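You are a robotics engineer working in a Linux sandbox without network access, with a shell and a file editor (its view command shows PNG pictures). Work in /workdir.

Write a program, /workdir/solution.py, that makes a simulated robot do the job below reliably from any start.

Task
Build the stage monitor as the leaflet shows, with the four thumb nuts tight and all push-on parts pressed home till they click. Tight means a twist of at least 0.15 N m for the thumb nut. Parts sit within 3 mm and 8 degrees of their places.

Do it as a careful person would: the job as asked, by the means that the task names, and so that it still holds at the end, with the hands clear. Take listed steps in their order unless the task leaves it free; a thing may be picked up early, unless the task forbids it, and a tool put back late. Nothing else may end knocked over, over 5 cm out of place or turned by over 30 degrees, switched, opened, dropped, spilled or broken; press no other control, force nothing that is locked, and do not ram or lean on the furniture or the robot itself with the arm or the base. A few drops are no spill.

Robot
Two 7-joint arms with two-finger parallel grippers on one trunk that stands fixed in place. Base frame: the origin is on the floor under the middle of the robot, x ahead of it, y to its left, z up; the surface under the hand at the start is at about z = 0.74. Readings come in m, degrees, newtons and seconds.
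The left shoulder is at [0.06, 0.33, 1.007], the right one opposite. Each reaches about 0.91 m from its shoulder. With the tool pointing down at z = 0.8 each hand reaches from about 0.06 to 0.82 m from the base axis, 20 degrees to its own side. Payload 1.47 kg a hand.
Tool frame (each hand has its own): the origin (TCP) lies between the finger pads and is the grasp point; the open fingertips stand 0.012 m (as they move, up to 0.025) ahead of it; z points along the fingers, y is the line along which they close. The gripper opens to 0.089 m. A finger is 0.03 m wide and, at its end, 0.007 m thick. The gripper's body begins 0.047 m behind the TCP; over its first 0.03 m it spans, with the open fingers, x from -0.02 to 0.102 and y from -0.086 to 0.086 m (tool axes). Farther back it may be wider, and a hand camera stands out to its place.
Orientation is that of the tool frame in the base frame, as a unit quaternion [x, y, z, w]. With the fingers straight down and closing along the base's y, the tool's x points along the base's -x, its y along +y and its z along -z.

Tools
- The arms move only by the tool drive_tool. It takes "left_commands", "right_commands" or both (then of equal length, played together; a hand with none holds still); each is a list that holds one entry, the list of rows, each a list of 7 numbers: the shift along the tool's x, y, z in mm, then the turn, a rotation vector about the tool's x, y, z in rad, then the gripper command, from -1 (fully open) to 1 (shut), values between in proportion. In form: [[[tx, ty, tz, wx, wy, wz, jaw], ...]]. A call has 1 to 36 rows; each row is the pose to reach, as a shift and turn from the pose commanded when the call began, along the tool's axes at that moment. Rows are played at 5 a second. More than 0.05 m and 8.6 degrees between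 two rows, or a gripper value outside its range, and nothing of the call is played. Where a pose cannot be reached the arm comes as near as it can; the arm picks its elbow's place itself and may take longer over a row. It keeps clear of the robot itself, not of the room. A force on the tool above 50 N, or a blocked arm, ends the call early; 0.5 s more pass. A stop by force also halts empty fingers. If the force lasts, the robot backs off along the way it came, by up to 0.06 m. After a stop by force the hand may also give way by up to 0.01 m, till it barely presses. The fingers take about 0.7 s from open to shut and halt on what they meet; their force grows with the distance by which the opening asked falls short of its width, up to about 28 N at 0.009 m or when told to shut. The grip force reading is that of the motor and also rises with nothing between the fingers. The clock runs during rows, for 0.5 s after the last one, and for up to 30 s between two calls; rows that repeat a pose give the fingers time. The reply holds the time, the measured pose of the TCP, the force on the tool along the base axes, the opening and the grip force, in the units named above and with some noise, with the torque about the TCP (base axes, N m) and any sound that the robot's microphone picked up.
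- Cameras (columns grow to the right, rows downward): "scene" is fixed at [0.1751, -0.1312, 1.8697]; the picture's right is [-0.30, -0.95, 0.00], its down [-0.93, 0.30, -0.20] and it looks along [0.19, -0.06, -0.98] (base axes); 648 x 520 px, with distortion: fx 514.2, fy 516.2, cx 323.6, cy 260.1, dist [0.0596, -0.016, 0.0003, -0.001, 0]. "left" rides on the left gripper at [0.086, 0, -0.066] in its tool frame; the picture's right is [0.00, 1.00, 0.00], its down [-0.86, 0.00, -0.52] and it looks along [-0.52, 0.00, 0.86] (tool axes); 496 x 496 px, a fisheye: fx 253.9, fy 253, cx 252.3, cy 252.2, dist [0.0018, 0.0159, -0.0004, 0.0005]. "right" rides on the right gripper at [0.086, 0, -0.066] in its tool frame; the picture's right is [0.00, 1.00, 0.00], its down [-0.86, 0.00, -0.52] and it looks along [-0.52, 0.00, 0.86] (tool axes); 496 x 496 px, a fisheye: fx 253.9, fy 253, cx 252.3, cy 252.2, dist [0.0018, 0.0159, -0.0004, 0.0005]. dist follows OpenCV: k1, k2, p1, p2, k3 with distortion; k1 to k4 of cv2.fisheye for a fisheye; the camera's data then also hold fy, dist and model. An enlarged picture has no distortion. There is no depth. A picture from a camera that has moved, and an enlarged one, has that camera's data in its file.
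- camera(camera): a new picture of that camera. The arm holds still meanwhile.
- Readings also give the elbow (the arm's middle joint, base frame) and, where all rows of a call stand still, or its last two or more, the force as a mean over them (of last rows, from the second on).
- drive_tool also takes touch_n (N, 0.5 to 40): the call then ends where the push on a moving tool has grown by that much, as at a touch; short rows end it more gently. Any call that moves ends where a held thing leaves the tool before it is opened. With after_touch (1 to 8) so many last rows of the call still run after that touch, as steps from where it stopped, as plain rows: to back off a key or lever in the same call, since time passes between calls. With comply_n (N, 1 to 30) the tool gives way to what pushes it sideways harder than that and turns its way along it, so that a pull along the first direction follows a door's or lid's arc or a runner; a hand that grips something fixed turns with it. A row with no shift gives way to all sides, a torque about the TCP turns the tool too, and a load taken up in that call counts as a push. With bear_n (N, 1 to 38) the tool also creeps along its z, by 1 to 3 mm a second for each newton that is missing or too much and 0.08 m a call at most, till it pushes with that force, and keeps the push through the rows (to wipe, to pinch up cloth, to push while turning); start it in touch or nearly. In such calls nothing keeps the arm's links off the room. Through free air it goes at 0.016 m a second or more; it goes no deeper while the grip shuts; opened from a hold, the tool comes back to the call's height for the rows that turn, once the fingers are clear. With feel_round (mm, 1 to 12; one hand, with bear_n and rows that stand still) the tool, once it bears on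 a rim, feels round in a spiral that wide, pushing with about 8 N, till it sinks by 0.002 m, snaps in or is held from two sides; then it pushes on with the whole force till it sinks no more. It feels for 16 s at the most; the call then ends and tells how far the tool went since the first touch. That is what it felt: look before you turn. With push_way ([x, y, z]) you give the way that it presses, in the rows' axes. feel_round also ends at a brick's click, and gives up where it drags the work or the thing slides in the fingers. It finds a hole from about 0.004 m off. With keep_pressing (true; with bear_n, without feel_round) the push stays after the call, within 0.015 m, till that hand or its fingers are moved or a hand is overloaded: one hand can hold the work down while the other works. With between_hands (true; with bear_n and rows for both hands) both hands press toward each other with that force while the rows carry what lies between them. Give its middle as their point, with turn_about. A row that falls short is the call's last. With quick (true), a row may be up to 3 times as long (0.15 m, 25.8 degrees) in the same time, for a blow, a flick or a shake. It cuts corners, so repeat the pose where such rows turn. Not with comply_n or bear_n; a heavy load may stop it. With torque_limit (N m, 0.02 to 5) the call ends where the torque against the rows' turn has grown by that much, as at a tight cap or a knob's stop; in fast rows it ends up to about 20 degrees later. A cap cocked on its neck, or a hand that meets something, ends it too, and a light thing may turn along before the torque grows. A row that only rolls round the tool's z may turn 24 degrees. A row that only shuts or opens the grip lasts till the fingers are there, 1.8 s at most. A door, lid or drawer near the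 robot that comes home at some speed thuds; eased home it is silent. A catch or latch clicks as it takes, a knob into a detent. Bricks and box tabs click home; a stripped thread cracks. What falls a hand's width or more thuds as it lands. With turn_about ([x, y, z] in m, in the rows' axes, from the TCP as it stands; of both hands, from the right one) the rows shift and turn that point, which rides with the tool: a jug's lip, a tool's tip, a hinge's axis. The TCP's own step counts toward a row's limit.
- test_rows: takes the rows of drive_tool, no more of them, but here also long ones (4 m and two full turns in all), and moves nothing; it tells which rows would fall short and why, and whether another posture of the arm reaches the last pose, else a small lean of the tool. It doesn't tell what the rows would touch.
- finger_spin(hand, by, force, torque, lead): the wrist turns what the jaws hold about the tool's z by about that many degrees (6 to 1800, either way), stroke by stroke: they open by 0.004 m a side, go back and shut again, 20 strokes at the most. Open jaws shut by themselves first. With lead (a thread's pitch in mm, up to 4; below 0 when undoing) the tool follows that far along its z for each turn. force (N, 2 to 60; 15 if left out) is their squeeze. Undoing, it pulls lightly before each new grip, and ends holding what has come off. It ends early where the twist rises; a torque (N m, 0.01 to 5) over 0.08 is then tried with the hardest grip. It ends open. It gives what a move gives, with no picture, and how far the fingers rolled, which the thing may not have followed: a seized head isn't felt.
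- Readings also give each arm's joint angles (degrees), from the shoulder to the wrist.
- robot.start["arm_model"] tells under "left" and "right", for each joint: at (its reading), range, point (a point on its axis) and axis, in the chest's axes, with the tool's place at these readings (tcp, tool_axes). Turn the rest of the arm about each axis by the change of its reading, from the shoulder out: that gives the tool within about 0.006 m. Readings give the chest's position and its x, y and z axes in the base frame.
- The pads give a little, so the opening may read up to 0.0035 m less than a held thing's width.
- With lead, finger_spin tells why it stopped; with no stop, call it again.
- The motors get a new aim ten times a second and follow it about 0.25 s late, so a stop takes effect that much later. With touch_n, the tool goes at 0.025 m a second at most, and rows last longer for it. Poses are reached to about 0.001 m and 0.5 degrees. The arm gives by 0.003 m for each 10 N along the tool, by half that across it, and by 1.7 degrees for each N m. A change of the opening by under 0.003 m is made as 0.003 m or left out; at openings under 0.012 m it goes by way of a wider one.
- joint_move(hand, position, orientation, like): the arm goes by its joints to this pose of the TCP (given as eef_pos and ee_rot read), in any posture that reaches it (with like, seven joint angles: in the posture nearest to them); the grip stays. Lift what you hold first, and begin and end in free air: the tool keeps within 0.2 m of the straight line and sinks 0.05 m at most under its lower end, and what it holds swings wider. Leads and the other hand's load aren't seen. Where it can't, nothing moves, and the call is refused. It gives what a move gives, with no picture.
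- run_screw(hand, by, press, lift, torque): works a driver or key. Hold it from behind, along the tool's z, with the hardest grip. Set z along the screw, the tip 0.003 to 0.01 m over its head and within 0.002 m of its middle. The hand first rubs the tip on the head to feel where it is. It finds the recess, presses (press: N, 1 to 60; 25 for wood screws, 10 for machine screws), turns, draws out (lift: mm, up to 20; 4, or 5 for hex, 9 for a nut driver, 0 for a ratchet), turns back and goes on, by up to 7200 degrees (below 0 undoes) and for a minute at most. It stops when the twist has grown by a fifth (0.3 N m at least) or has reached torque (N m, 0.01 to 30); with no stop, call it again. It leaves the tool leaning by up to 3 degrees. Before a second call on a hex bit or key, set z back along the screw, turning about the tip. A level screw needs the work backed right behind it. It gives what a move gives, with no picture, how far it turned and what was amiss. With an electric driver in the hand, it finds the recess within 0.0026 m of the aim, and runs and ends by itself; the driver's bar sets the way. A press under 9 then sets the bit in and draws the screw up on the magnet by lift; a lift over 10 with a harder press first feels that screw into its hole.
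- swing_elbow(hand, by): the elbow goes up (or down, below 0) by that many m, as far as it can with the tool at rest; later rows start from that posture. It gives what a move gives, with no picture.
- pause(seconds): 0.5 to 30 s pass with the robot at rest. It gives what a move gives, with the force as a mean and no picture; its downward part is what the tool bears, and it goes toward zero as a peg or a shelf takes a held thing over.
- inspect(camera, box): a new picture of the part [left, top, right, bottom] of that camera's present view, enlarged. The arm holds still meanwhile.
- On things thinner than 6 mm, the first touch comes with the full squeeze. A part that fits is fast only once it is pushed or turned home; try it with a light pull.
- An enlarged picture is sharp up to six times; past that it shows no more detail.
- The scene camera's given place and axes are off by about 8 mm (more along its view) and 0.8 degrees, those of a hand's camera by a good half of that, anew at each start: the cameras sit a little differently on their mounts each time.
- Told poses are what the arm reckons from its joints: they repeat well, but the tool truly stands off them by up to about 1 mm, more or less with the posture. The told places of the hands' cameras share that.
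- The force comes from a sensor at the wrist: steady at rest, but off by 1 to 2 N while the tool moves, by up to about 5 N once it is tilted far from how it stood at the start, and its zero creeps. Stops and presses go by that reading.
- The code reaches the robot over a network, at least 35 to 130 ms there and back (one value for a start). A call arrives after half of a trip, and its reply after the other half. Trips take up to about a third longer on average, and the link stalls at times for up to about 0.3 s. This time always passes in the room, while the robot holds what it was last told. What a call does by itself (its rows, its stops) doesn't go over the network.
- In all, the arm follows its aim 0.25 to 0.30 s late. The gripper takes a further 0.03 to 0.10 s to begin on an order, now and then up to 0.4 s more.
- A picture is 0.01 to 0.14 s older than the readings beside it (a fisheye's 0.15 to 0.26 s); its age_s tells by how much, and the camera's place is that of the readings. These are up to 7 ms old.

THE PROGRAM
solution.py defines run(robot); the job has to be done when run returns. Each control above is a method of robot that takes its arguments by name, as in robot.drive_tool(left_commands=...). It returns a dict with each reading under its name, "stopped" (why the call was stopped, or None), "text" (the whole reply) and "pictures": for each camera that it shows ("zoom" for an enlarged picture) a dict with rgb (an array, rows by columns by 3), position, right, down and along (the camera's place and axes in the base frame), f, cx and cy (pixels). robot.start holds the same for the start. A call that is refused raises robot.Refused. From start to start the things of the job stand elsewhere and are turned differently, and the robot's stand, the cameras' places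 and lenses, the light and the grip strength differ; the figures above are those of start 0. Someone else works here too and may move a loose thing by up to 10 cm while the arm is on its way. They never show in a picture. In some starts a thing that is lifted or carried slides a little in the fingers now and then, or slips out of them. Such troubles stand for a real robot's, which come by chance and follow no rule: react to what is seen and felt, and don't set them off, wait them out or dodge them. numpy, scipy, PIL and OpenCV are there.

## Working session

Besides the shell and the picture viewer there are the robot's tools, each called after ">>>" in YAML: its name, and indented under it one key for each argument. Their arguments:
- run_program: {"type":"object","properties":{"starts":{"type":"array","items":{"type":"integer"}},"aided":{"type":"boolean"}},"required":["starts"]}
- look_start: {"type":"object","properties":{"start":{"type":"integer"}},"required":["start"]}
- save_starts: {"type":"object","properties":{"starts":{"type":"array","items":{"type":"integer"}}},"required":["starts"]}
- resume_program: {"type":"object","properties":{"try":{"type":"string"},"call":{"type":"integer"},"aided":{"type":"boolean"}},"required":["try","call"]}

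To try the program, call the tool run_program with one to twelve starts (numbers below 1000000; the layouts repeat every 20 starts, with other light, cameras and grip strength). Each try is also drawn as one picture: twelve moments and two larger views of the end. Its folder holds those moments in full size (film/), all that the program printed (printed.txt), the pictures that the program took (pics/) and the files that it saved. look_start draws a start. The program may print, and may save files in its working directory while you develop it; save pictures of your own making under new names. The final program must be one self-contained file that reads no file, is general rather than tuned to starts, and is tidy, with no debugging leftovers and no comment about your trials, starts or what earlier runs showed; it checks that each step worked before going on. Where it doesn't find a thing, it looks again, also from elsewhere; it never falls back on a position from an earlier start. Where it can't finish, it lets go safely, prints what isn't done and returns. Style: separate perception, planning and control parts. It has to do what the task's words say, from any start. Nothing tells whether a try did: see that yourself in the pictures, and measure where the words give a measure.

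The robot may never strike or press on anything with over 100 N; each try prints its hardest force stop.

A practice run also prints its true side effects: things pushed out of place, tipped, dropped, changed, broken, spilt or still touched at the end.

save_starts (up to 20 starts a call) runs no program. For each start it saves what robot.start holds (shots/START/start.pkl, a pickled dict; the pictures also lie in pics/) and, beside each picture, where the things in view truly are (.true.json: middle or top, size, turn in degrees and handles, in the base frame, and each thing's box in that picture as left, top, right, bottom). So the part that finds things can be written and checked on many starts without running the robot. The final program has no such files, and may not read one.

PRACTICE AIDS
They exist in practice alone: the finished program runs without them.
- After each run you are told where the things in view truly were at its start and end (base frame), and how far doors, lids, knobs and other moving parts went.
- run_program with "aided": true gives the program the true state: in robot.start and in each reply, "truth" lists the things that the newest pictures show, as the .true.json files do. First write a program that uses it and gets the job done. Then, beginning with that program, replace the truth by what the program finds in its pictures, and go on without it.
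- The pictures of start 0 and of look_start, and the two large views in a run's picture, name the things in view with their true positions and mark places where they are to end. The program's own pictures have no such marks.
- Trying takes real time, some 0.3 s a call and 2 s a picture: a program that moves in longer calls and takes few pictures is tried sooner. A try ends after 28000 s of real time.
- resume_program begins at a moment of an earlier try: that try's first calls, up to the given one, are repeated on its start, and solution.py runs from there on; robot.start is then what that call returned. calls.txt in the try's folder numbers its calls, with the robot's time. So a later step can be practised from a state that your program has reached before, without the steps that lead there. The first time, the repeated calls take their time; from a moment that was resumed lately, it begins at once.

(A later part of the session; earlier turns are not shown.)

View /tmp/ends_031.png

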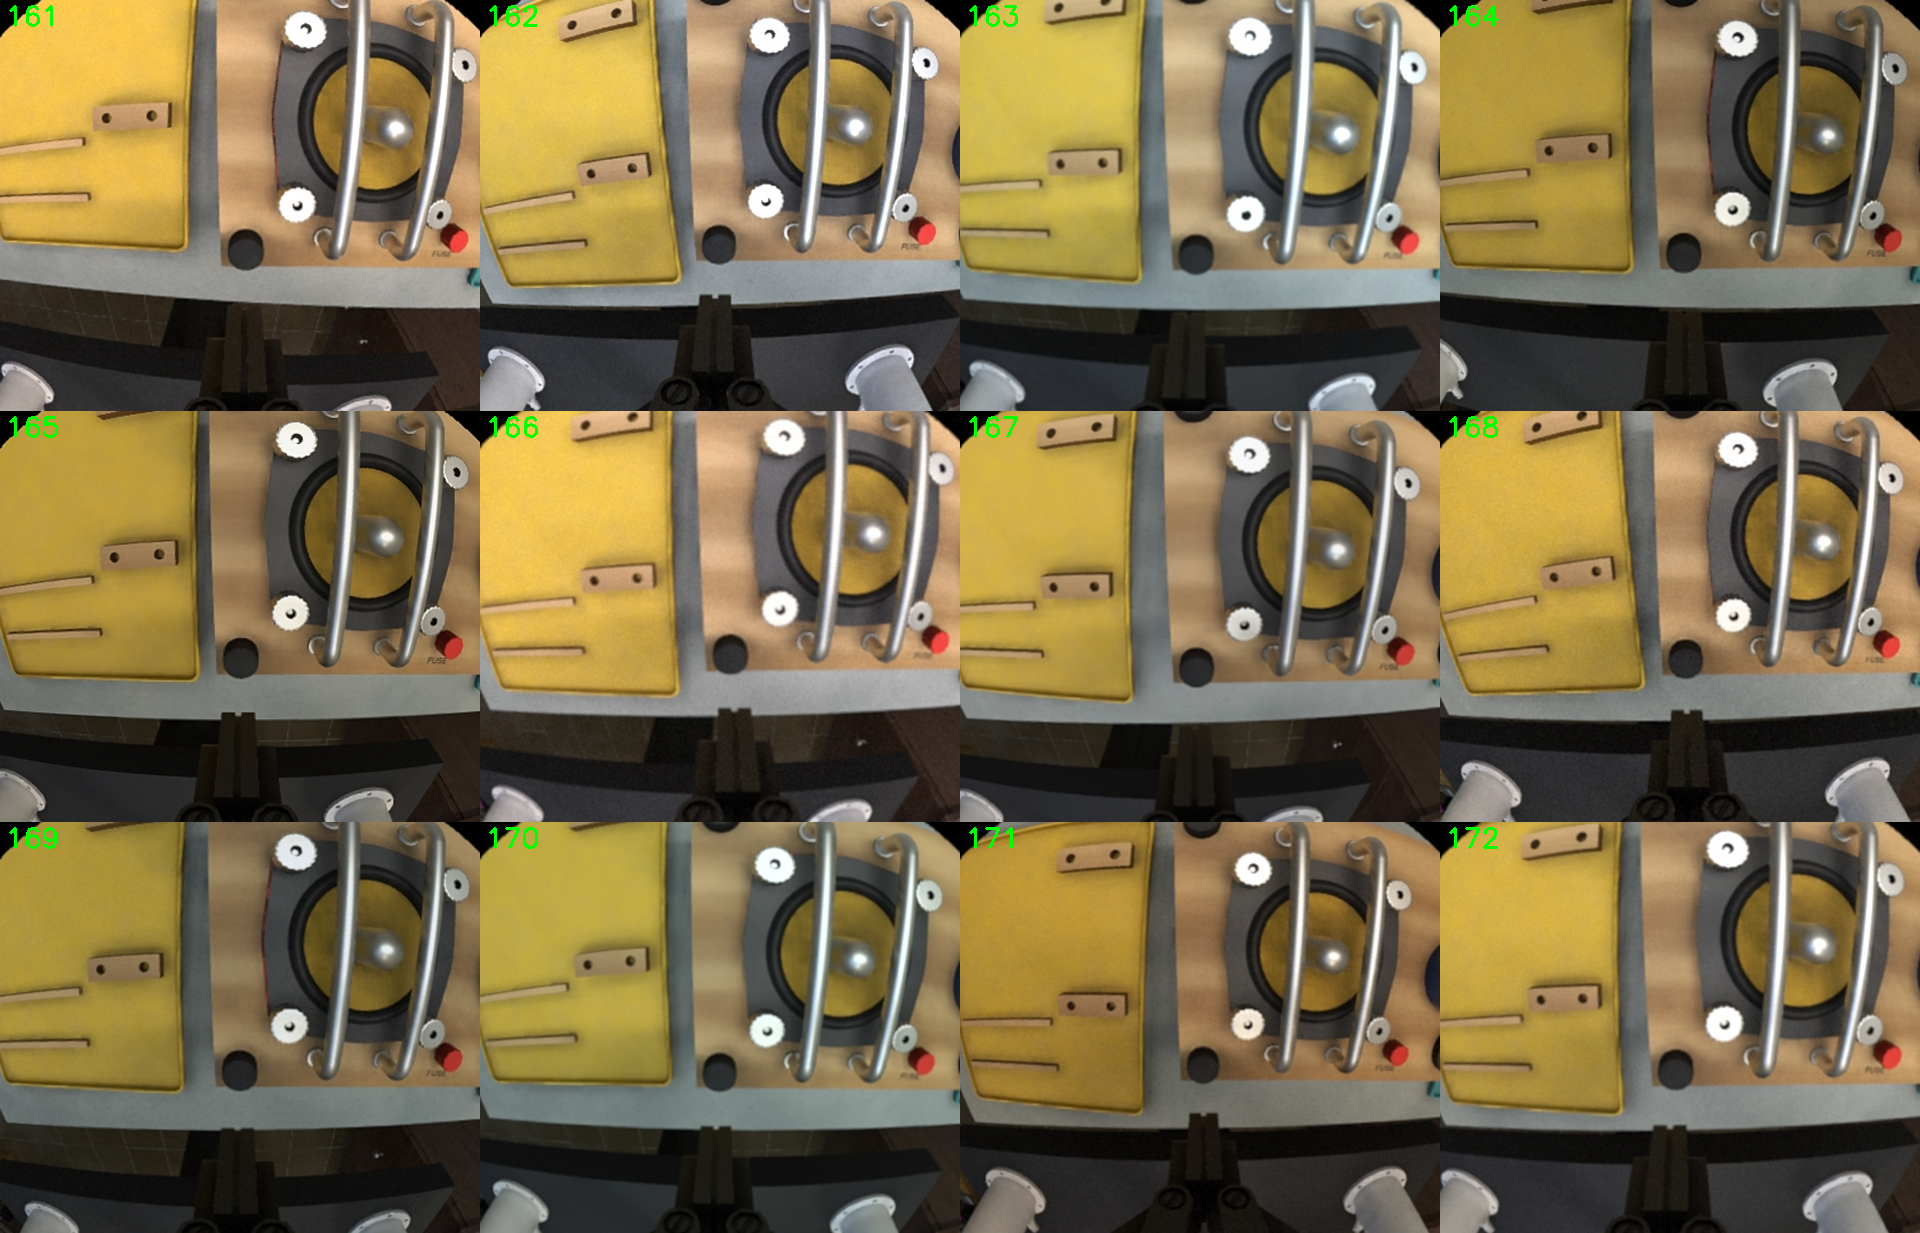

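>>> run_program:
  starts: [173,174,175,176,177,178,179,180,181,182,183,184]

```text
start 173: the program ran to its end; ended at 1913 s after 784 calls; force stops 0; side effects: none; picture: runs/033_start173/film.png
truly, at the start (base frame, m): woofer gasket middle [0.367, 0.05, 0.755], turned -94.0 degrees; yellow-cone woofer middle [0.55, 0.046, 0.782], turned -172.0 degrees; dome tweeter middle [0.537, -0.545, 0.763], turned -90.0 degrees; port tube middle [0.534, -0.648, 0.763], turned -163.0 degrees; port tube middle [0.546, -0.712, 0.764], turned -82.0 degrees; thumb nut middle [0.37, -0.528, 0.751], turned -104.0 degrees; thumb nut middle [0.363, -0.596, 0.751], turned -88.0 degrees; thumb nut middle [0.419, -0.643, 0.751], turned 176.0 degrees; thumb nut middle [0.285, -0.719, 0.751], turned -83.0 degrees; tweeter horn middle [0.454, -0.567, 0.757], turned -105.0 degrees; guard bar middle [0.481, -0.057, 0.771], turned -94.0 degrees; guard bar middle [0.477, -0.098, 0.771], turned -94.0 degrees; rubber bumper middle [0.31, -0.53, 0.753], turned -90.0 degrees; rubber bumper middle [0.319, -0.772, 0.748], turned -60.0 degrees; rubber bumper middle [0.31, -0.642, 0.753], turned -90.0 degrees; rubber bumper middle [0.377, -0.658, 0.753], turned 161.0 degrees
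truly, at the end (base frame, m): woofer gasket middle [0.433, -0.248, 0.842], turned -90.0 degrees; yellow-cone woofer middle [0.434, -0.247, 0.836], turned -180.0 degrees; dome tweeter middle [0.434, -0.369, 0.838], turned -88.0 degrees; port tube middle [0.372, -0.391, 0.82], turned 164.0 degrees; port tube middle [0.496, -0.391, 0.82], turned 61.0 degrees; thumb nut middle [0.389, -0.293, 0.854], turned -75.0 degrees; thumb nut middle [0.389, -0.202, 0.854], turned -101.0 degrees; thumb nut middle [0.479, -0.202, 0.854], turned 169.0 degrees; thumb nut middle [0.479, -0.293, 0.854], turned -94.0 degrees; tweeter horn middle [0.434, -0.369, 0.852], turned -103.0 degrees; guard bar middle [0.434, -0.224, 0.852], turned -90.0 degrees; guard bar middle [0.434, -0.27, 0.852], turned -90.0 degrees; rubber bumper middle [0.355, -0.175, 0.848], turned -15.0 degrees; rubber bumper middle [0.513, -0.175, 0.848], turned -45.0 degrees; rubber bumper middle [0.355, -0.443, 0.848], turned -90.0 degrees; rubber bumper middle [0.513, -0.443, 0.848], turned 162.0 degrees

start 174: the program ran to its end; ended at 2007 s after 920 calls; force stops 0; side effects: none; picture: runs/033_start174/film.png
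truly, at the start (base frame, m): woofer gasket middle [0.347, 0.144, 0.755], turned -88.0 degrees; yellow-cone woofer middle [0.502, 0.168, 0.782], turned 24.0 degrees; dome tweeter middle [0.537, -0.445, 0.763], turned -90.0 degrees; port tube middle [0.518, -0.537, 0.764], turned -179.0 degrees; port tube middle [0.537, -0.6, 0.774], turned -90.0 degrees; thumb nut middle [0.38, -0.43, 0.751], turned -90.0 degrees; thumb nut middle [0.38, -0.486, 0.751], turned -90.0 degrees; thumb nut middle [0.353, -0.537, 0.751], turned 165.0 degrees; thumb nut middle [0.351, -0.623, 0.751], turned 119.0 degrees; tweeter horn middle [0.468, -0.458, 0.757], turned 175.0 degrees; guard bar middle [0.471, 0.05, 0.771], turned -88.0 degrees; guard bar middle [0.472, 0.008, 0.771], turned -88.0 degrees; rubber bumper middle [0.31, -0.43, 0.753], turned -90.0 degrees; rubber bumper middle [0.477, -0.671, 0.748], turned 174.0 degrees; rubber bumper middle [0.373, -0.577, 0.753], turned 65.0 degrees; rubber bumper middle [0.31, -0.598, 0.753], turned -90.0 degrees
truly, at the end (base frame, m): woofer gasket middle [0.425, -0.151, 0.842], turned -177.0 degrees; yellow-cone woofer middle [0.424, -0.152, 0.836], turned 3.0 degrees; dome tweeter middle [0.433, -0.273, 0.838], turned -86.0 degrees; port tube middle [0.496, -0.292, 0.82], turned 177.0 degrees; port tube middle [0.372, -0.299, 0.82], turned -15.0 degrees; thumb nut middle [0.377, -0.109, 0.854], turned 34.0 degrees; thumb nut middle [0.383, -0.199, 0.854], turned -93.0 degrees; thumb nut middle [0.468, -0.104, 0.854], turned 155.0 degrees; thumb nut middle [0.473, -0.194, 0.854], turned -127.0 degrees; tweeter horn middle [0.432, -0.273, 0.852], turned 178.0 degrees; guard bar middle [0.424, -0.129, 0.852], turned -87.0 degrees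; guard bar middle [0.427, -0.174, 0.852], turned -87.0 degrees; rubber bumper middle [0.342, -0.084, 0.848], turned -86.0 degrees; rubber bumper middle [0.516, -0.343, 0.848], turned 177.0 degrees; rubber bumper middle [0.358, -0.352, 0.848], turned 128.0 degrees; rubber bumper middle [0.5, -0.075, 0.848], turned -87.0 degrees
port tube: it is no longer where it was
thumb nut: it is no longer where it was

start 175: the program ran to its end; ended at 2162 s after 970 calls; force stops 0; side effects: none; picture: runs/033_start175/film.png
truly, at the start (base frame, m): woofer gasket middle [0.343, 0.06, 0.755], turned -95.0 degrees; yellow-cone woofer middle [0.495, 0.048, 0.782], turned -95.0 degrees; dome tweeter middle [0.537, -0.545, 0.763], turned -90.0 degrees; port tube middle [0.639, -0.735, 0.759], turned -18.0 degrees; port tube middle [0.496, -0.721, 0.767], turned 93.0 degrees; thumb nut middle [0.367, -0.536, 0.751], turned 142.0 degrees; thumb nut middle [0.414, -0.725, 0.751], turned -23.0 degrees; thumb nut middle [0.398, -0.669, 0.751], turned -104.0 degrees; thumb nut middle [0.347, -0.711, 0.751], turned -69.0 degrees; tweeter horn middle [0.455, -0.545, 0.757], turned -90.0 degrees; guard bar middle [0.456, -0.047, 0.771], turned -95.0 degrees; guard bar middle [0.453, -0.089, 0.771], turned -95.0 degrees; rubber bumper middle [0.301, -0.56, 0.753], turned 160.0 degrees; rubber bumper middle [0.344, -0.579, 0.753], turned -25.0 degrees; rubber bumper middle [0.342, -0.65, 0.753], turned -152.0 degrees; rubber bumper middle [0.41, -0.614, 0.753], turned -112.0 degrees
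truly, at the end (base frame, m): woofer gasket middle [0.434, -0.254, 0.842], turned -90.0 degrees; yellow-cone woofer middle [0.434, -0.253, 0.836], turned -90.0 degrees; dome tweeter middle [0.436, -0.376, 0.838], turned -44.0 degrees; port tube middle [0.497, -0.398, 0.82], turned 46.0 degrees; port tube middle [0.373, -0.398, 0.82], turned -82.0 degrees; thumb nut middle [0.39, -0.299, 0.854], turned -148.0 degrees; thumb nut middle [0.48, -0.299, 0.854], turned -33.0 degrees; thumb nut middle [0.389, -0.209, 0.854], turned -109.0 degrees; thumb nut middle [0.48, -0.208, 0.854], turned 34.0 degrees; tweeter horn middle [0.435, -0.376, 0.852], turned -44.0 degrees; guard bar middle [0.434, -0.231, 0.852], turned -90.0 degrees; guard bar middle [0.435, -0.277, 0.852], turned -90.0 degrees; rubber bumper middle [0.355, -0.182, 0.848], turned -93.0 degrees; rubber bumper middle [0.357, -0.45, 0.848], turned 17.0 degrees; rubber bumper middle [0.513, -0.181, 0.848], turned -150.0 degrees; rubber bumper middle [0.515, -0.449, 0.848], turned -112.0 degrees
thumb nut: it is no longer where it was
guard bar: the left hand's move ended early: stopped in row 8 (left hand): the held thing left the tool; the commanded pose is now the measured one

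start 176: the program ran to its end; ended at 1964 s after 893 calls; force stops 0; side effects: none; picture: runs/033_start176/film.png
truly, at the start (base frame, m): woofer gasket middle [0.349, 0.151, 0.755], turned -90.0 degrees; yellow-cone woofer middle [0.499, 0.182, 0.782], turned 171.0 degrees; dome tweeter middle [0.537, -0.445, 0.763], turned -90.0 degrees; port tube middle [0.537, -0.525, 0.774], turned -90.0 degrees; port tube middle [0.549, -0.605, 0.764], turned 11.0 degrees; thumb nut middle [0.431, -0.655, 0.746], turned -59.0 degrees; thumb nut middle [0.39, -0.539, 0.751], turned -33.0 degrees; thumb nut middle [0.349, -0.545, 0.751], turned -109.0 degrees; thumb nut middle [0.38, -0.598, 0.751], turned -90.0 degrees; tweeter horn middle [0.455, -0.445, 0.757], turned -90.0 degrees; guard bar middle [0.47, 0.053, 0.771], turned -90.0 degrees; guard bar middle [0.47, 0.011, 0.771], turned -90.0 degrees; rubber bumper middle [0.344, -0.47, 0.753], turned -97.0 degrees; rubber bumper middle [0.318, -0.427, 0.753], turned -5.0 degrees; rubber bumper middle [0.307, -0.555, 0.753], turned 153.0 degrees; rubber bumper middle [0.31, -0.598, 0.753], turned -90.0 degrees
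truly, at the end (base frame, m): woofer gasket middle [0.438, -0.146, 0.842], turned 180.0 degrees; yellow-cone woofer middle [0.436, -0.146, 0.836], turned 180.0 degrees; dome tweeter middle [0.437, -0.268, 0.838], turned -45.0 degrees; port tube middle [0.374, -0.29, 0.82], turned -91.0 degrees; port tube middle [0.498, -0.29, 0.82], turned -173.0 degrees; thumb nut middle [0.482, -0.192, 0.854], turned -55.0 degrees; thumb nut middle [0.391, -0.191, 0.854], turned 62.0 degrees; thumb nut middle [0.482, -0.101, 0.854], turned -42.0 degrees; thumb nut middle [0.392, -0.101, 0.854], turned 31.0 degrees; tweeter horn middle [0.436, -0.268, 0.852], turned -46.0 degrees; guard bar middle [0.437, -0.123, 0.852], turned -90.0 degrees; guard bar middle [0.437, -0.169, 0.852], turned -90.0 degrees; rubber bumper middle [0.516, -0.074, 0.848], turned -22.0 degrees; rubber bumper middle [0.358, -0.074, 0.848], turned 100.0 degrees; rubber bumper middle [0.515, -0.342, 0.848], turned -162.0 degrees; rubber bumper middle [0.357, -0.342, 0.848], turned -30.0 degrees
port tube: it is no longer where it was
fuse: it is no longer where it was

start 177: the program ran to its end; ended at 1767 s after 791 calls; force stops 0; side effects: none; picture: runs/033_start177/film.png
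truly, at the start (base frame, m): woofer gasket middle [0.449, 0.101, 0.755], turned -90.0 degrees; yellow-cone woofer middle [0.603, 0.133, 0.782], turned -106.0 degrees; dome tweeter middle [0.637, -0.495, 0.763], turned -90.0 degrees; port tube middle [0.637, -0.575, 0.774], turned -90.0 degrees; port tube middle [0.652, -0.646, 0.764], turned 103.0 degrees; thumb nut middle [0.438, -0.493, 0.751], turned -41.0 degrees; thumb nut middle [0.515, -0.574, 0.751], turned 13.0 degrees; thumb nut middle [0.483, -0.656, 0.751], turned -88.0 degrees; thumb nut middle [0.6, -0.644, 0.751], turned -69.0 degrees; tweeter horn middle [0.555, -0.495, 0.757], turned -90.0 degrees; guard bar middle [0.57, 0.003, 0.771], turned -90.0 degrees; guard bar middle [0.57, -0.039, 0.771], turned -90.0 degrees; rubber bumper middle [0.466, -0.712, 0.748], turned 66.0 degrees; rubber bumper middle [0.387, -0.495, 0.753], turned -30.0 degrees; rubber bumper middle [0.393, -0.565, 0.753], turned -135.0 degrees; rubber bumper middle [0.41, -0.648, 0.753], turned -90.0 degrees
truly, at the end (base frame, m): woofer gasket middle [0.537, -0.194, 0.842], turned -91.0 degrees; yellow-cone woofer middle [0.537, -0.193, 0.836], turned -91.0 degrees; dome tweeter middle [0.535, -0.315, 0.838], turned -90.0 degrees; port tube middle [0.472, -0.336, 0.82], turned -106.0 degrees; port tube middle [0.596, -0.339, 0.82], turned -116.0 degrees; thumb nut middle [0.491, -0.238, 0.854], turned -36.0 degrees; thumb nut middle [0.583, -0.149, 0.854], turned 95.0 degrees; thumb nut middle [0.581, -0.24, 0.854], turned -70.0 degrees; thumb nut middle [0.493, -0.147, 0.854], turned -66.0 degrees; tweeter horn middle [0.535, -0.316, 0.852], turned -76.0 degrees; guard bar middle [0.538, -0.171, 0.852], turned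 -91.0 degrees; guard bar middle [0.537, -0.217, 0.852], turned -91.0 degrees; rubber bumper middle [0.612, -0.391, 0.848], turned 81.0 degrees; rubber bumper middle [0.459, -0.12, 0.848], turned 41.0 degrees; rubber bumper middle [0.617, -0.123, 0.848], turned -122.0 degrees; rubber bumper middle [0.454, -0.388, 0.848], turned -76.0 degrees

start 178: the program ran to its end; ended at 1967 s after 843 calls; force stops 0; side effects: none; picture: runs/033_start178/film.png
truly, at the start (base frame, m): woofer gasket middle [0.393, 0.082, 0.755], turned -90.0 degrees; yellow-cone woofer middle [0.563, 0.091, 0.782], turned 44.0 degrees; dome tweeter middle [0.587, -0.495, 0.763], turned -90.0 degrees; port tube middle [0.597, -0.555, 0.764], turned 142.0 degrees; port tube middle [0.563, -0.642, 0.764], turned 10.0 degrees; thumb nut middle [0.427, -0.522, 0.751], turned -50.0 degrees; thumb nut middle [0.647, -0.638, 0.746], turned -172.0 degrees; thumb nut middle [0.398, -0.58, 0.751], turned 38.0 degrees; thumb nut middle [0.459, -0.638, 0.751], turned -117.0 degrees; tweeter horn middle [0.505, -0.495, 0.757], turned -90.0 degrees; guard bar middle [0.514, -0.015, 0.771], turned -90.0 degrees; guard bar middle [0.515, -0.057, 0.771], turned -90.0 degrees; rubber bumper middle [0.383, -0.478, 0.753], turned -130.0 degrees; rubber bumper middle [0.339, -0.514, 0.753], turned -65.0 degrees; rubber bumper middle [0.331, -0.595, 0.753], turned -161.0 degrees; rubber bumper middle [0.61, -0.648, 0.753], turned -1.0 degrees
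truly, at the end (base frame, m): woofer gasket middle [0.489, -0.195, 0.842], turned -90.0 degrees; yellow-cone woofer middle [0.489, -0.195, 0.836], turned 0.0 degrees; dome tweeter middle [0.489, -0.317, 0.838], turned -46.0 degrees; port tube middle [0.55, -0.339, 0.82], turned 135.0 degrees; port tube middle [0.426, -0.339, 0.82], turned 58.0 degrees; thumb nut middle [0.443, -0.24, 0.854], turned 15.0 degrees; thumb nut middle [0.534, -0.24, 0.854], turned -173.0 degrees; thumb nut middle [0.534, -0.15, 0.854], turned 141.0 degrees; thumb nut middle [0.443, -0.149, 0.854], turned -6.0 degrees; tweeter horn middle [0.488, -0.317, 0.852], turned -45.0 degrees; guard bar middle [0.489, -0.218, 0.852], turned -90.0 degrees; guard bar middle [0.489, -0.172, 0.852], turned -90.0 degrees; rubber bumper middle [0.409, -0.391, 0.848], turned -130.0 degrees; rubber bumper middle [0.568, -0.123, 0.848], turned -52.0 degrees; rubber bumper middle [0.41, -0.123, 0.848], turned -10.0 degrees; level knob middle [0.488, -0.381, 0.851], turned -108.0 degrees
bumper: it is not to be seen in its seat

start 179: the program ran to its end; ended at 1898 s after 820 calls; force stops 2, the hardest at 51 N; side effects: none; picture: runs/033_start179/film.png
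truly, at the start (base frame, m): woofer gasket middle [0.399, 0.146, 0.755], turned -88.0 degrees; yellow-cone woofer middle [0.551, 0.151, 0.782], turned -88.0 degrees; dome tweeter middle [0.587, -0.445, 0.763], turned -90.0 degrees; port tube middle [0.581, -0.505, 0.764], turned 166.0 degrees; port tube middle [0.587, -0.6, 0.774], turned -90.0 degrees; thumb nut middle [0.359, -0.474, 0.751], turned 154.0 degrees; thumb nut middle [0.43, -0.486, 0.751], turned -90.0 degrees; thumb nut middle [0.468, -0.503, 0.751], turned -123.0 degrees; thumb nut middle [0.541, -0.534, 0.751], turned -103.0 degrees; tweeter horn middle [0.505, -0.445, 0.757], turned -90.0 degrees; guard bar middle [0.522, 0.052, 0.771], turned -88.0 degrees; guard bar middle [0.523, 0.01, 0.771], turned -88.0 degrees; rubber bumper middle [0.34, -0.658, 0.748], turned -130.0 degrees; rubber bumper middle [0.515, -0.667, 0.748], turned -8.0 degrees; rubber bumper middle [0.36, -0.542, 0.753], turned -90.0 degrees; rubber bumper middle [0.36, -0.598, 0.753], turned -90.0 degrees
truly, at the end (base frame, m): woofer gasket middle [0.489, -0.142, 0.842], turned -90.0 degrees; yellow-cone woofer middle [0.489, -0.143, 0.836], turned -90.0 degrees; dome tweeter middle [0.489, -0.265, 0.838], turned -80.0 degrees; port tube middle [0.55, -0.287, 0.82], turned -146.0 degrees; port tube middle [0.426, -0.287, 0.82], turned -106.0 degrees; thumb nut middle [0.534, -0.189, 0.854], turned 160.0 degrees; thumb nut middle [0.443, -0.189, 0.854], turned -14.0 degrees; thumb nut middle [0.443, -0.098, 0.854], turned -29.0 degrees; thumb nut middle [0.534, -0.098, 0.854], turned -75.0 degrees; tweeter horn middle [0.488, -0.265, 0.852], turned -46.0 degrees; guard bar middle [0.488, -0.12, 0.852], turned -90.0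 degrees; guard bar middle [0.488, -0.166, 0.852], turned -90.0 degrees; rubber bumper middle [0.409, -0.071, 0.848], turned -99.0 degrees; rubber bumper middle [0.567, -0.339, 0.848], turned -7.0 degrees; rubber bumper middle [0.409, -0.339, 0.848], turned -90.0 degrees; rubber bumper middle [0.567, -0.071, 0.848], turned -89.0 degrees
tweeter: it is no longer where it was

start 180: the program ran to its end; ended at 2104 s after 940 calls; force stops 0; side effects: none; picture: runs/033_start180/film.png
truly, at the start (base frame, m): woofer gasket middle [0.36, 0.139, 0.755], turned -88.0 degrees; yellow-cone woofer middle [0.542, 0.184, 0.782], turned 74.0 degrees; dome tweeter middle [0.537, -0.445, 0.763], turned -90.0 degrees; port tube middle [0.561, -0.535, 0.764], turned -94.0 degrees; port tube middle [0.546, -0.609, 0.764], turned 167.0 degrees; thumb nut middle [0.416, -0.473, 0.751], turned -49.0 degrees; thumb nut middle [0.297, -0.553, 0.751], turned -41.0 degrees; thumb nut middle [0.372, -0.562, 0.751], turned 29.0 degrees; thumb nut middle [0.495, -0.547, 0.751], turned -12.0 degrees; tweeter horn middle [0.39, -0.67, 0.752], turned -9.0 degrees; guard bar middle [0.435, 0.063, 0.751], turned 113.0 degrees; guard bar middle [0.485, 0.002, 0.771], turned -88.0 degrees; rubber bumper middle [0.31, -0.43, 0.753], turned -90.0 degrees; rubber bumper middle [0.31, -0.486, 0.753], turned -90.0 degrees; rubber bumper middle [0.425, -0.563, 0.753], turned 146.0 degrees; rubber bumper middle [0.28, -0.621, 0.753], turned -123.0 degrees
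truly, at the end (base frame, m): woofer gasket middle [0.433, -0.141, 0.842], turned -88.0 degrees; yellow-cone woofer middle [0.434, -0.142, 0.836], turned 2.0 degrees; dome tweeter middle [0.437, -0.264, 0.838], turned -43.0 degrees; port tube middle [0.376, -0.288, 0.82], turned -102.0 degrees; port tube middle [0.5, -0.284, 0.82], turned -44.0 degrees; thumb nut middle [0.39, -0.189, 0.854], turned 26.0 degrees; thumb nut middle [0.48, -0.186, 0.854], turned -32.0 degrees; thumb nut middle [0.387, -0.098, 0.854], turned 16.0 degrees; thumb nut middle [0.477, -0.095, 0.854], turned 85.0 degrees; tweeter horn middle [0.437, -0.264, 0.852], turned -6.0 degrees; guard bar middle [0.433, -0.119, 0.852], turned -88.0 degrees; guard bar middle [0.434, -0.165, 0.852], turned -88.0 degrees; rubber bumper middle [0.352, -0.072, 0.848], turned -88.0 degrees; rubber bumper middle [0.519, -0.335, 0.848], turned -27.0 degrees; rubber bumper middle [0.361, -0.34, 0.848], turned 145.0 degrees; rubber bumper middle [0.51, -0.068, 0.848], turned -109.0 degrees
fuse: it is no longer where it was

start 181: the program ran to its end; ended at 1864 s after 832 calls; force stops 0; side effects: none; picture: runs/033_start181/film.png
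truly, at the start (base frame, m): woofer gasket middle [0.472, 0.137, 0.755], turned -90.0 degrees; yellow-cone woofer middle [0.643, 0.121, 0.782], turned 86.0 degrees; dome tweeter middle [0.637, -0.445, 0.763], turned -90.0 degrees; port tube middle [0.644, -0.549, 0.764], turned -155.0 degrees; port tube middle [0.637, -0.6, 0.774], turned -90.0 degrees; thumb nut middle [0.48, -0.43, 0.751], turned -90.0 degrees; thumb nut middle [0.421, -0.532, 0.751], turned -10.0 degrees; thumb nut middle [0.471, -0.587, 0.751], turned -19.0 degrees; thumb nut middle [0.586, -0.618, 0.751], turned 67.0 degrees; tweeter horn middle [0.56, -0.457, 0.757], turned 31.0 degrees; guard bar middle [0.593, 0.039, 0.771], turned -90.0 degrees; guard bar middle [0.593, -0.003, 0.771], turned -90.0 degrees; rubber bumper middle [0.383, -0.444, 0.753], turned -2.0 degrees; rubber bumper middle [0.438, -0.463, 0.753], turned -178.0 degrees; rubber bumper middle [0.382, -0.554, 0.753], turned -39.0 degrees; rubber bumper middle [0.457, -0.529, 0.753], turned 1.0 degrees
truly, at the end (base frame, m): woofer gasket middle [0.538, -0.146, 0.842], turned -89.0 degrees; yellow-cone woofer middle [0.538, -0.146, 0.836], turned 91.0 degrees; dome tweeter middle [0.539, -0.267, 0.838], turned -89.0 degrees; port tube middle [0.601, -0.289, 0.82], turned -163.0 degrees; port tube middle [0.477, -0.29, 0.82], turned -105.0 degrees; thumb nut middle [0.493, -0.191, 0.854], turned -71.0 degrees; thumb nut middle [0.583, -0.1, 0.854], turned 1.0 degrees; thumb nut middle [0.492, -0.101, 0.854], turned -30.0 degrees; thumb nut middle [0.584, -0.19, 0.854], turned 56.0 degrees; tweeter horn middle [0.539, -0.267, 0.852], turned 45.0 degrees; guard bar middle [0.538, -0.168, 0.852], turned -90.0 degrees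; guard bar middle [0.538, -0.122, 0.852], turned -90.0 degrees; rubber bumper middle [0.458, -0.074, 0.848], turned 74.0 degrees; rubber bumper middle [0.461, -0.342, 0.848], turned -149.0 degrees; rubber bumper middle [0.616, -0.073, 0.848], turned 67.0 degrees; rubber bumper middle [0.619, -0.341, 0.848], turned 2.0 degrees

start 182: the program ran to its end; ended at 2207 s after 1083 calls; force stops 1, the hardest at 52 N; side effects: none; picture: runs/033_start182/film.png
truly, at the start (base frame, m): woofer gasket middle [0.344, 0.143, 0.755], turned -89.0 degrees; yellow-cone woofer middle [0.496, 0.145, 0.782], turned -89.0 degrees; dome tweeter middle [0.537, -0.445, 0.763], turned -90.0 degrees; port tube middle [0.482, -0.487, 0.763], turned -33.0 degrees; port tube middle [0.537, -0.6, 0.774], turned -90.0 degrees; thumb nut middle [0.38, -0.43, 0.751], turned -90.0 degrees; thumb nut middle [0.312, -0.532, 0.751], turned 14.0 degrees; thumb nut middle [0.416, -0.625, 0.751], turned 155.0 degrees; thumb nut middle [0.44, -0.519, 0.751], turned -137.0 degrees; tweeter horn middle [0.455, -0.445, 0.757], turned -90.0 degrees; guard bar middle [0.507, 0.237, 0.752], turned 91.0 degrees; guard bar middle [0.466, 0.004, 0.771], turned -89.0 degrees; rubber bumper middle [0.322, -0.443, 0.753], turned -134.0 degrees; rubber bumper middle [0.31, -0.486, 0.753], turned -90.0 degrees; rubber bumper middle [0.449, -0.566, 0.753], turned 157.0 degrees; rubber bumper middle [0.487, -0.612, 0.753], turned -119.0 degrees
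truly, at the end (base frame, m): woofer gasket middle [0.437, -0.146, 0.842], turned -179.0 degrees; yellow-cone woofer middle [0.437, -0.147, 0.836], turned -89.0 degrees; dome tweeter middle [0.439, -0.268, 0.838], turned -90.0 degrees; port tube middle [0.501, -0.289, 0.82], turned -134.0 degrees; port tube middle [0.377, -0.291, 0.82], turned -12.0 degrees; thumb nut middle [0.481, -0.1, 0.854], turned -128.0 degrees; thumb nut middle [0.39, -0.102, 0.854], turned 20.0 degrees; thumb nut middle [0.482, -0.191, 0.854], turned -115.0 degrees; thumb nut middle [0.392, -0.192, 0.854], turned -61.0 degrees; tweeter horn middle [0.438, -0.268, 0.852], turned -41.0 degrees; guard bar middle [0.436, -0.123, 0.852], turned -89.0 degrees; guard bar middle [0.437, -0.169, 0.852], turned -89.0 degrees; rubber bumper middle [0.514, -0.073, 0.848], turned -17.0 degrees; rubber bumper middle [0.519, -0.341, 0.848], turned -26.0 degrees; rubber bumper middle [0.361, -0.343, 0.848], turned 145.0 degrees; rubber bumper middle [0.356, -0.076, 0.848], turned -118.0 degrees
thumb nut: it is no longer where it was
horn: the right hand's move ended early: stopped in row 6 (right hand): the held thing left the tool; the commanded pose is now the measured one
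fuse: the right hand's move ended early: stopped in row 33 (right hand): the held thing left the tool; the commanded pose is now the measured one

start 183: the program ran to its end; ended at 1808 s after 777 calls; force stops 1, the hardest at 50 N; side effects: none; picture: runs/033_start183/film.png
truly, at the start (base frame, m): woofer gasket middle [0.41, 0.151, 0.755], turned -94.0 degrees; yellow-cone woofer middle [0.561, 0.142, 0.782], turned -94.0 degrees; dome tweeter middle [0.587, -0.445, 0.763], turned -90.0 degrees; port tube middle [0.603, -0.529, 0.764], turned 153.0 degrees; port tube middle [0.587, -0.6, 0.774], turned -90.0 degrees; thumb nut middle [0.43, -0.43, 0.751], turned -90.0 degrees; thumb nut middle [0.43, -0.486, 0.751], turned -90.0 degrees; thumb nut middle [0.457, -0.551, 0.751], turned 100.0 degrees; thumb nut middle [0.43, -0.598, 0.751], turned -90.0 degrees; tweeter horn middle [0.482, -0.456, 0.757], turned -91.0 degrees; guard bar middle [0.524, 0.046, 0.771], turned -94.0 degrees; guard bar middle [0.522, 0.004, 0.771], turned -94.0 degrees; rubber bumper middle [0.455, -0.667, 0.748], turned -13.0 degrees; rubber bumper middle [0.375, -0.472, 0.753], turned -41.0 degrees; rubber bumper middle [0.402, -0.547, 0.753], turned 3.0 degrees; rubber bumper middle [0.357, -0.566, 0.753], turned 10.0 degrees
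truly, at the end (base frame, m): woofer gasket middle [0.487, -0.142, 0.842], turned -90.0 degrees; yellow-cone woofer middle [0.488, -0.141, 0.836], turned -90.0 degrees; dome tweeter middle [0.489, -0.263, 0.838], turned -90.0 degrees; port tube middle [0.551, -0.285, 0.82], turned 118.0 degrees; port tube middle [0.427, -0.286, 0.82], turned -106.0 degrees; thumb nut middle [0.533, -0.186, 0.854], turned -106.0 degrees; thumb nut middle [0.443, -0.187, 0.854], turned -25.0 degrees; thumb nut middle [0.533, -0.095, 0.854], turned 56.0 degrees; thumb nut middle [0.442, -0.096, 0.854], turned 15.0 degrees; tweeter horn middle [0.489, -0.263, 0.852], turned -90.0 degrees; guard bar middle [0.487, -0.118, 0.852], turned -90.0 degrees; guard bar middle [0.488, -0.164, 0.852], turned -90.0 degrees; rubber bumper middle [0.566, -0.068, 0.848], turned -13.0 degrees; rubber bumper middle [0.408, -0.07, 0.848], turned 5.0 degrees; rubber bumper middle [0.41, -0.338, 0.848], turned 9.0 degrees; rubber bumper middle [0.568, -0.336, 0.848], turned 86.0 degrees

start 184: the program ran to its end; ended at 1829 s after 816 calls; force stops 0; side effects: none; picture: runs/033_start184/film.png
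truly, at the start (base frame, m): woofer gasket middle [0.357, 0.09, 0.755], turned -90.0 degrees; yellow-cone woofer middle [0.525, 0.106, 0.782], turned 92.0 degrees; dome tweeter middle [0.537, -0.495, 0.763], turned -90.0 degrees; port tube middle [0.562, -0.564, 0.764], turned -81.0 degrees; port tube middle [0.537, -0.65, 0.774], turned -90.0 degrees; thumb nut middle [0.38, -0.48, 0.751], turned -90.0 degrees; thumb nut middle [0.596, -0.644, 0.746], turned 164.0 degrees; thumb nut middle [0.426, -0.557, 0.751], turned 90.0 degrees; thumb nut middle [0.393, -0.674, 0.751], turned -121.0 degrees; tweeter horn middle [0.455, -0.495, 0.757], turned -90.0 degrees; guard bar middle [0.478, -0.008, 0.771], turned -90.0 degrees; guard bar middle [0.478, -0.05, 0.771], turned -90.0 degrees; rubber bumper middle [0.341, -0.488, 0.753], turned 50.0 degrees; rubber bumper middle [0.31, -0.536, 0.753], turned -90.0 degrees; rubber bumper middle [0.28, -0.58, 0.753], turned 106.0 degrees; rubber bumper middle [0.328, -0.668, 0.753], turned -77.0 degrees
truly, at the end (base frame, m): woofer gasket middle [0.437, -0.195, 0.842], turned -88.0 degrees; yellow-cone woofer middle [0.439, -0.195, 0.836], turned 91.0 degrees; dome tweeter middle [0.441, -0.318, 0.838], turned -44.0 degrees; port tube middle [0.504, -0.338, 0.82], turned -62.0 degrees; port tube middle [0.38, -0.341, 0.82], turned -14.0 degrees; thumb nut middle [0.482, -0.149, 0.854], turned -50.0 degrees; thumb nut middle [0.392, -0.152, 0.854], turned 153.0 degrees; thumb nut middle [0.394, -0.242, 0.854], turned 171.0 degrees; thumb nut middle [0.484, -0.24, 0.854], turned -29.0 degrees; tweeter horn middle [0.441, -0.318, 0.852], turned -43.0 degrees; guard bar middle [0.439, -0.219, 0.852], turned -89.0 degrees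; guard bar middle [0.437, -0.173, 0.852], turned -89.0 degrees; rubber bumper middle [0.522, -0.39, 0.848], turned 65.0 degrees; rubber bumper middle [0.364, -0.394, 0.848], turned -66.0 degrees; rubber bumper middle [0.357, -0.126, 0.848], turned 121.0 degrees; rubber bumper middle [0.515, -0.122, 0.848], turned 70.0 degrees
bumper: it is no longer where it was
```

View /workdir/runs/033_start178/film.png

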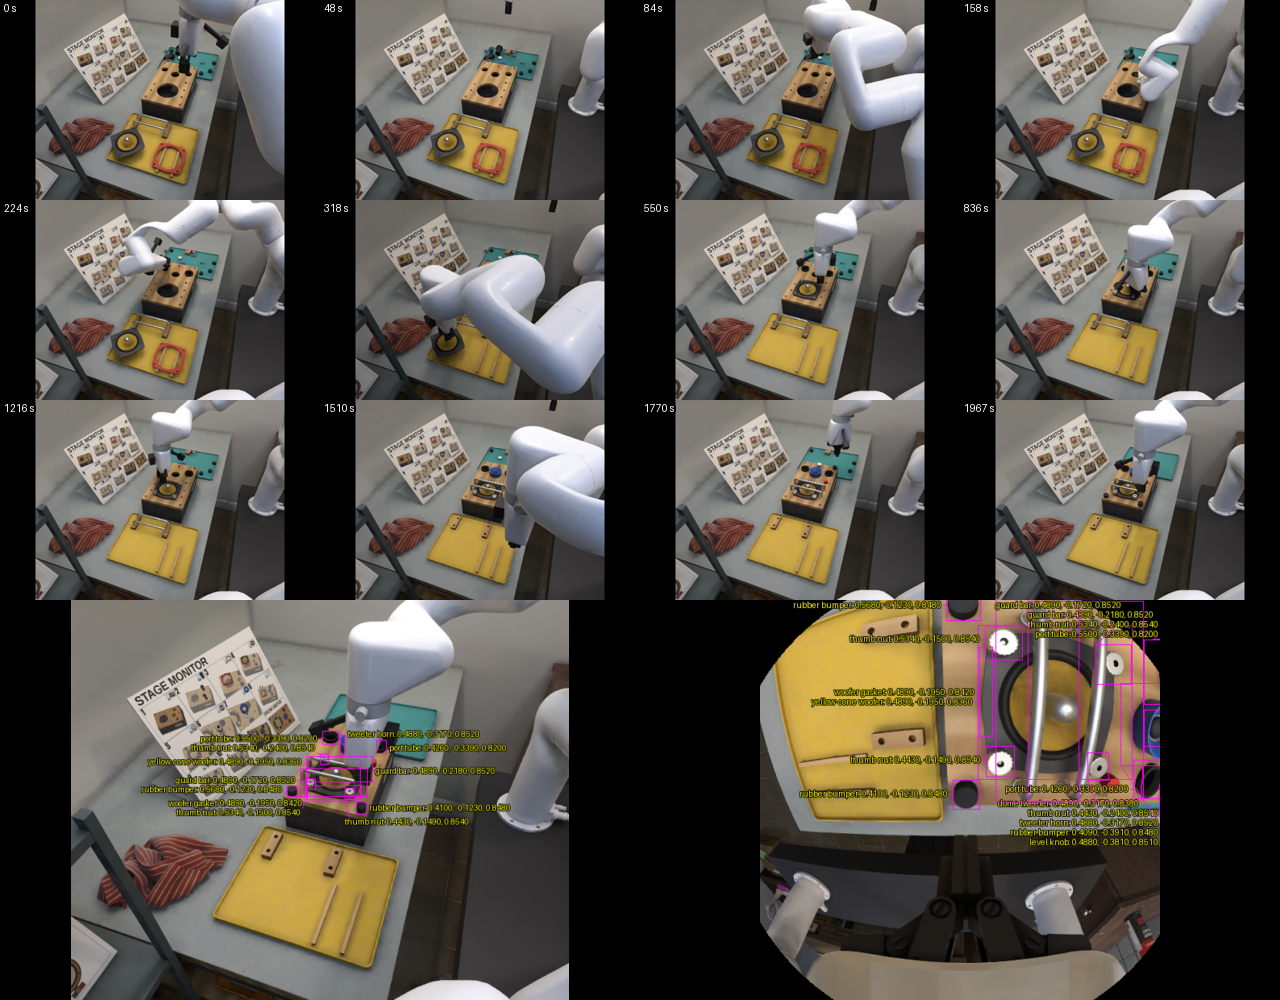

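```bash
cd /workdir/runs/033_start178; tail -n 150 calls.txt | awk '{printf "%s:%s ", $1, substr($4,1,4)} NR%30==0{print ""}'; ../../dev/py -c "
import cv2,numpy as np,glob,os
fs=sorted(glob.glob('/workdir/runs/033_start178/pics/*.png'),key=lambda f:int(os.path.basename(f).split('_')[0]))[-48:]
ims=[cv2.resize(cv2.imread(f),(240,240),interpolation=cv2.INTER_AREA) for f in fs]
for i,f in zip(ims,fs): cv2.putText(i,os.path.basename(f)[:-4],(5,15),0,.5,(0,255,0),1)
cv2.imwrite('/tmp/a.png',np.vstack([np.hstack(ims[i:i+8]) for i in range(0,48,8)]))"
```

```text
694:insp 695:driv 696:driv 697:driv 698:driv 699:driv 700:join 701:paus 702:came 703:insp 704:driv 705:driv 706:driv 707:driv 708:driv 709:driv 710:driv 711:paus 712:came 713:insp 714:join 715:paus 716:came 717:insp 718:driv 719:join 720:paus 721:came 722:insp 723:driv 
724:driv 725:driv 726:driv 727:driv 728:driv 729:driv 730:paus 731:came 732:insp 733:driv 734:join 735:paus 736:came 737:insp 738:driv 739:driv 740:paus 741:came 742:insp 743:driv 744:driv 745:driv 746:driv 747:paus 748:came 749:insp 750:driv 751:driv 752:driv 753:driv 
754:driv 755:join 756:paus 757:came 758:insp 759:driv 760:driv 761:driv 762:driv 763:driv 764:driv 765:driv 766:driv 767:paus 768:came 769:insp 770:driv 771:join 772:paus 773:came 774:insp 775:driv 776:driv 777:paus 778:came 779:insp 780:driv 781:driv 782:driv 783:driv 
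784:paus 785:came 786:insp 787:driv 788:driv 789:driv 790:driv 791:driv 792:driv 793:join 794:paus 795:came 796:insp 797:driv 798:driv 799:driv 800:driv 801:driv 802:driv 803:driv 804:paus 805:came 806:insp 807:driv 808:join 809:paus 810:came 811:insp 812:driv 813:driv 
814:paus 815:came 816:insp 817:driv 818:driv 819:driv 820:driv 821:paus 822:came 823:insp 824:driv 825:driv 826:driv 827:driv 828:driv 829:driv 830:join 831:paus 832:came 833:insp 834:driv 835:driv 836:driv 837:driv 838:driv 839:driv 840:driv 841:paus 842:came 843:insp 
```

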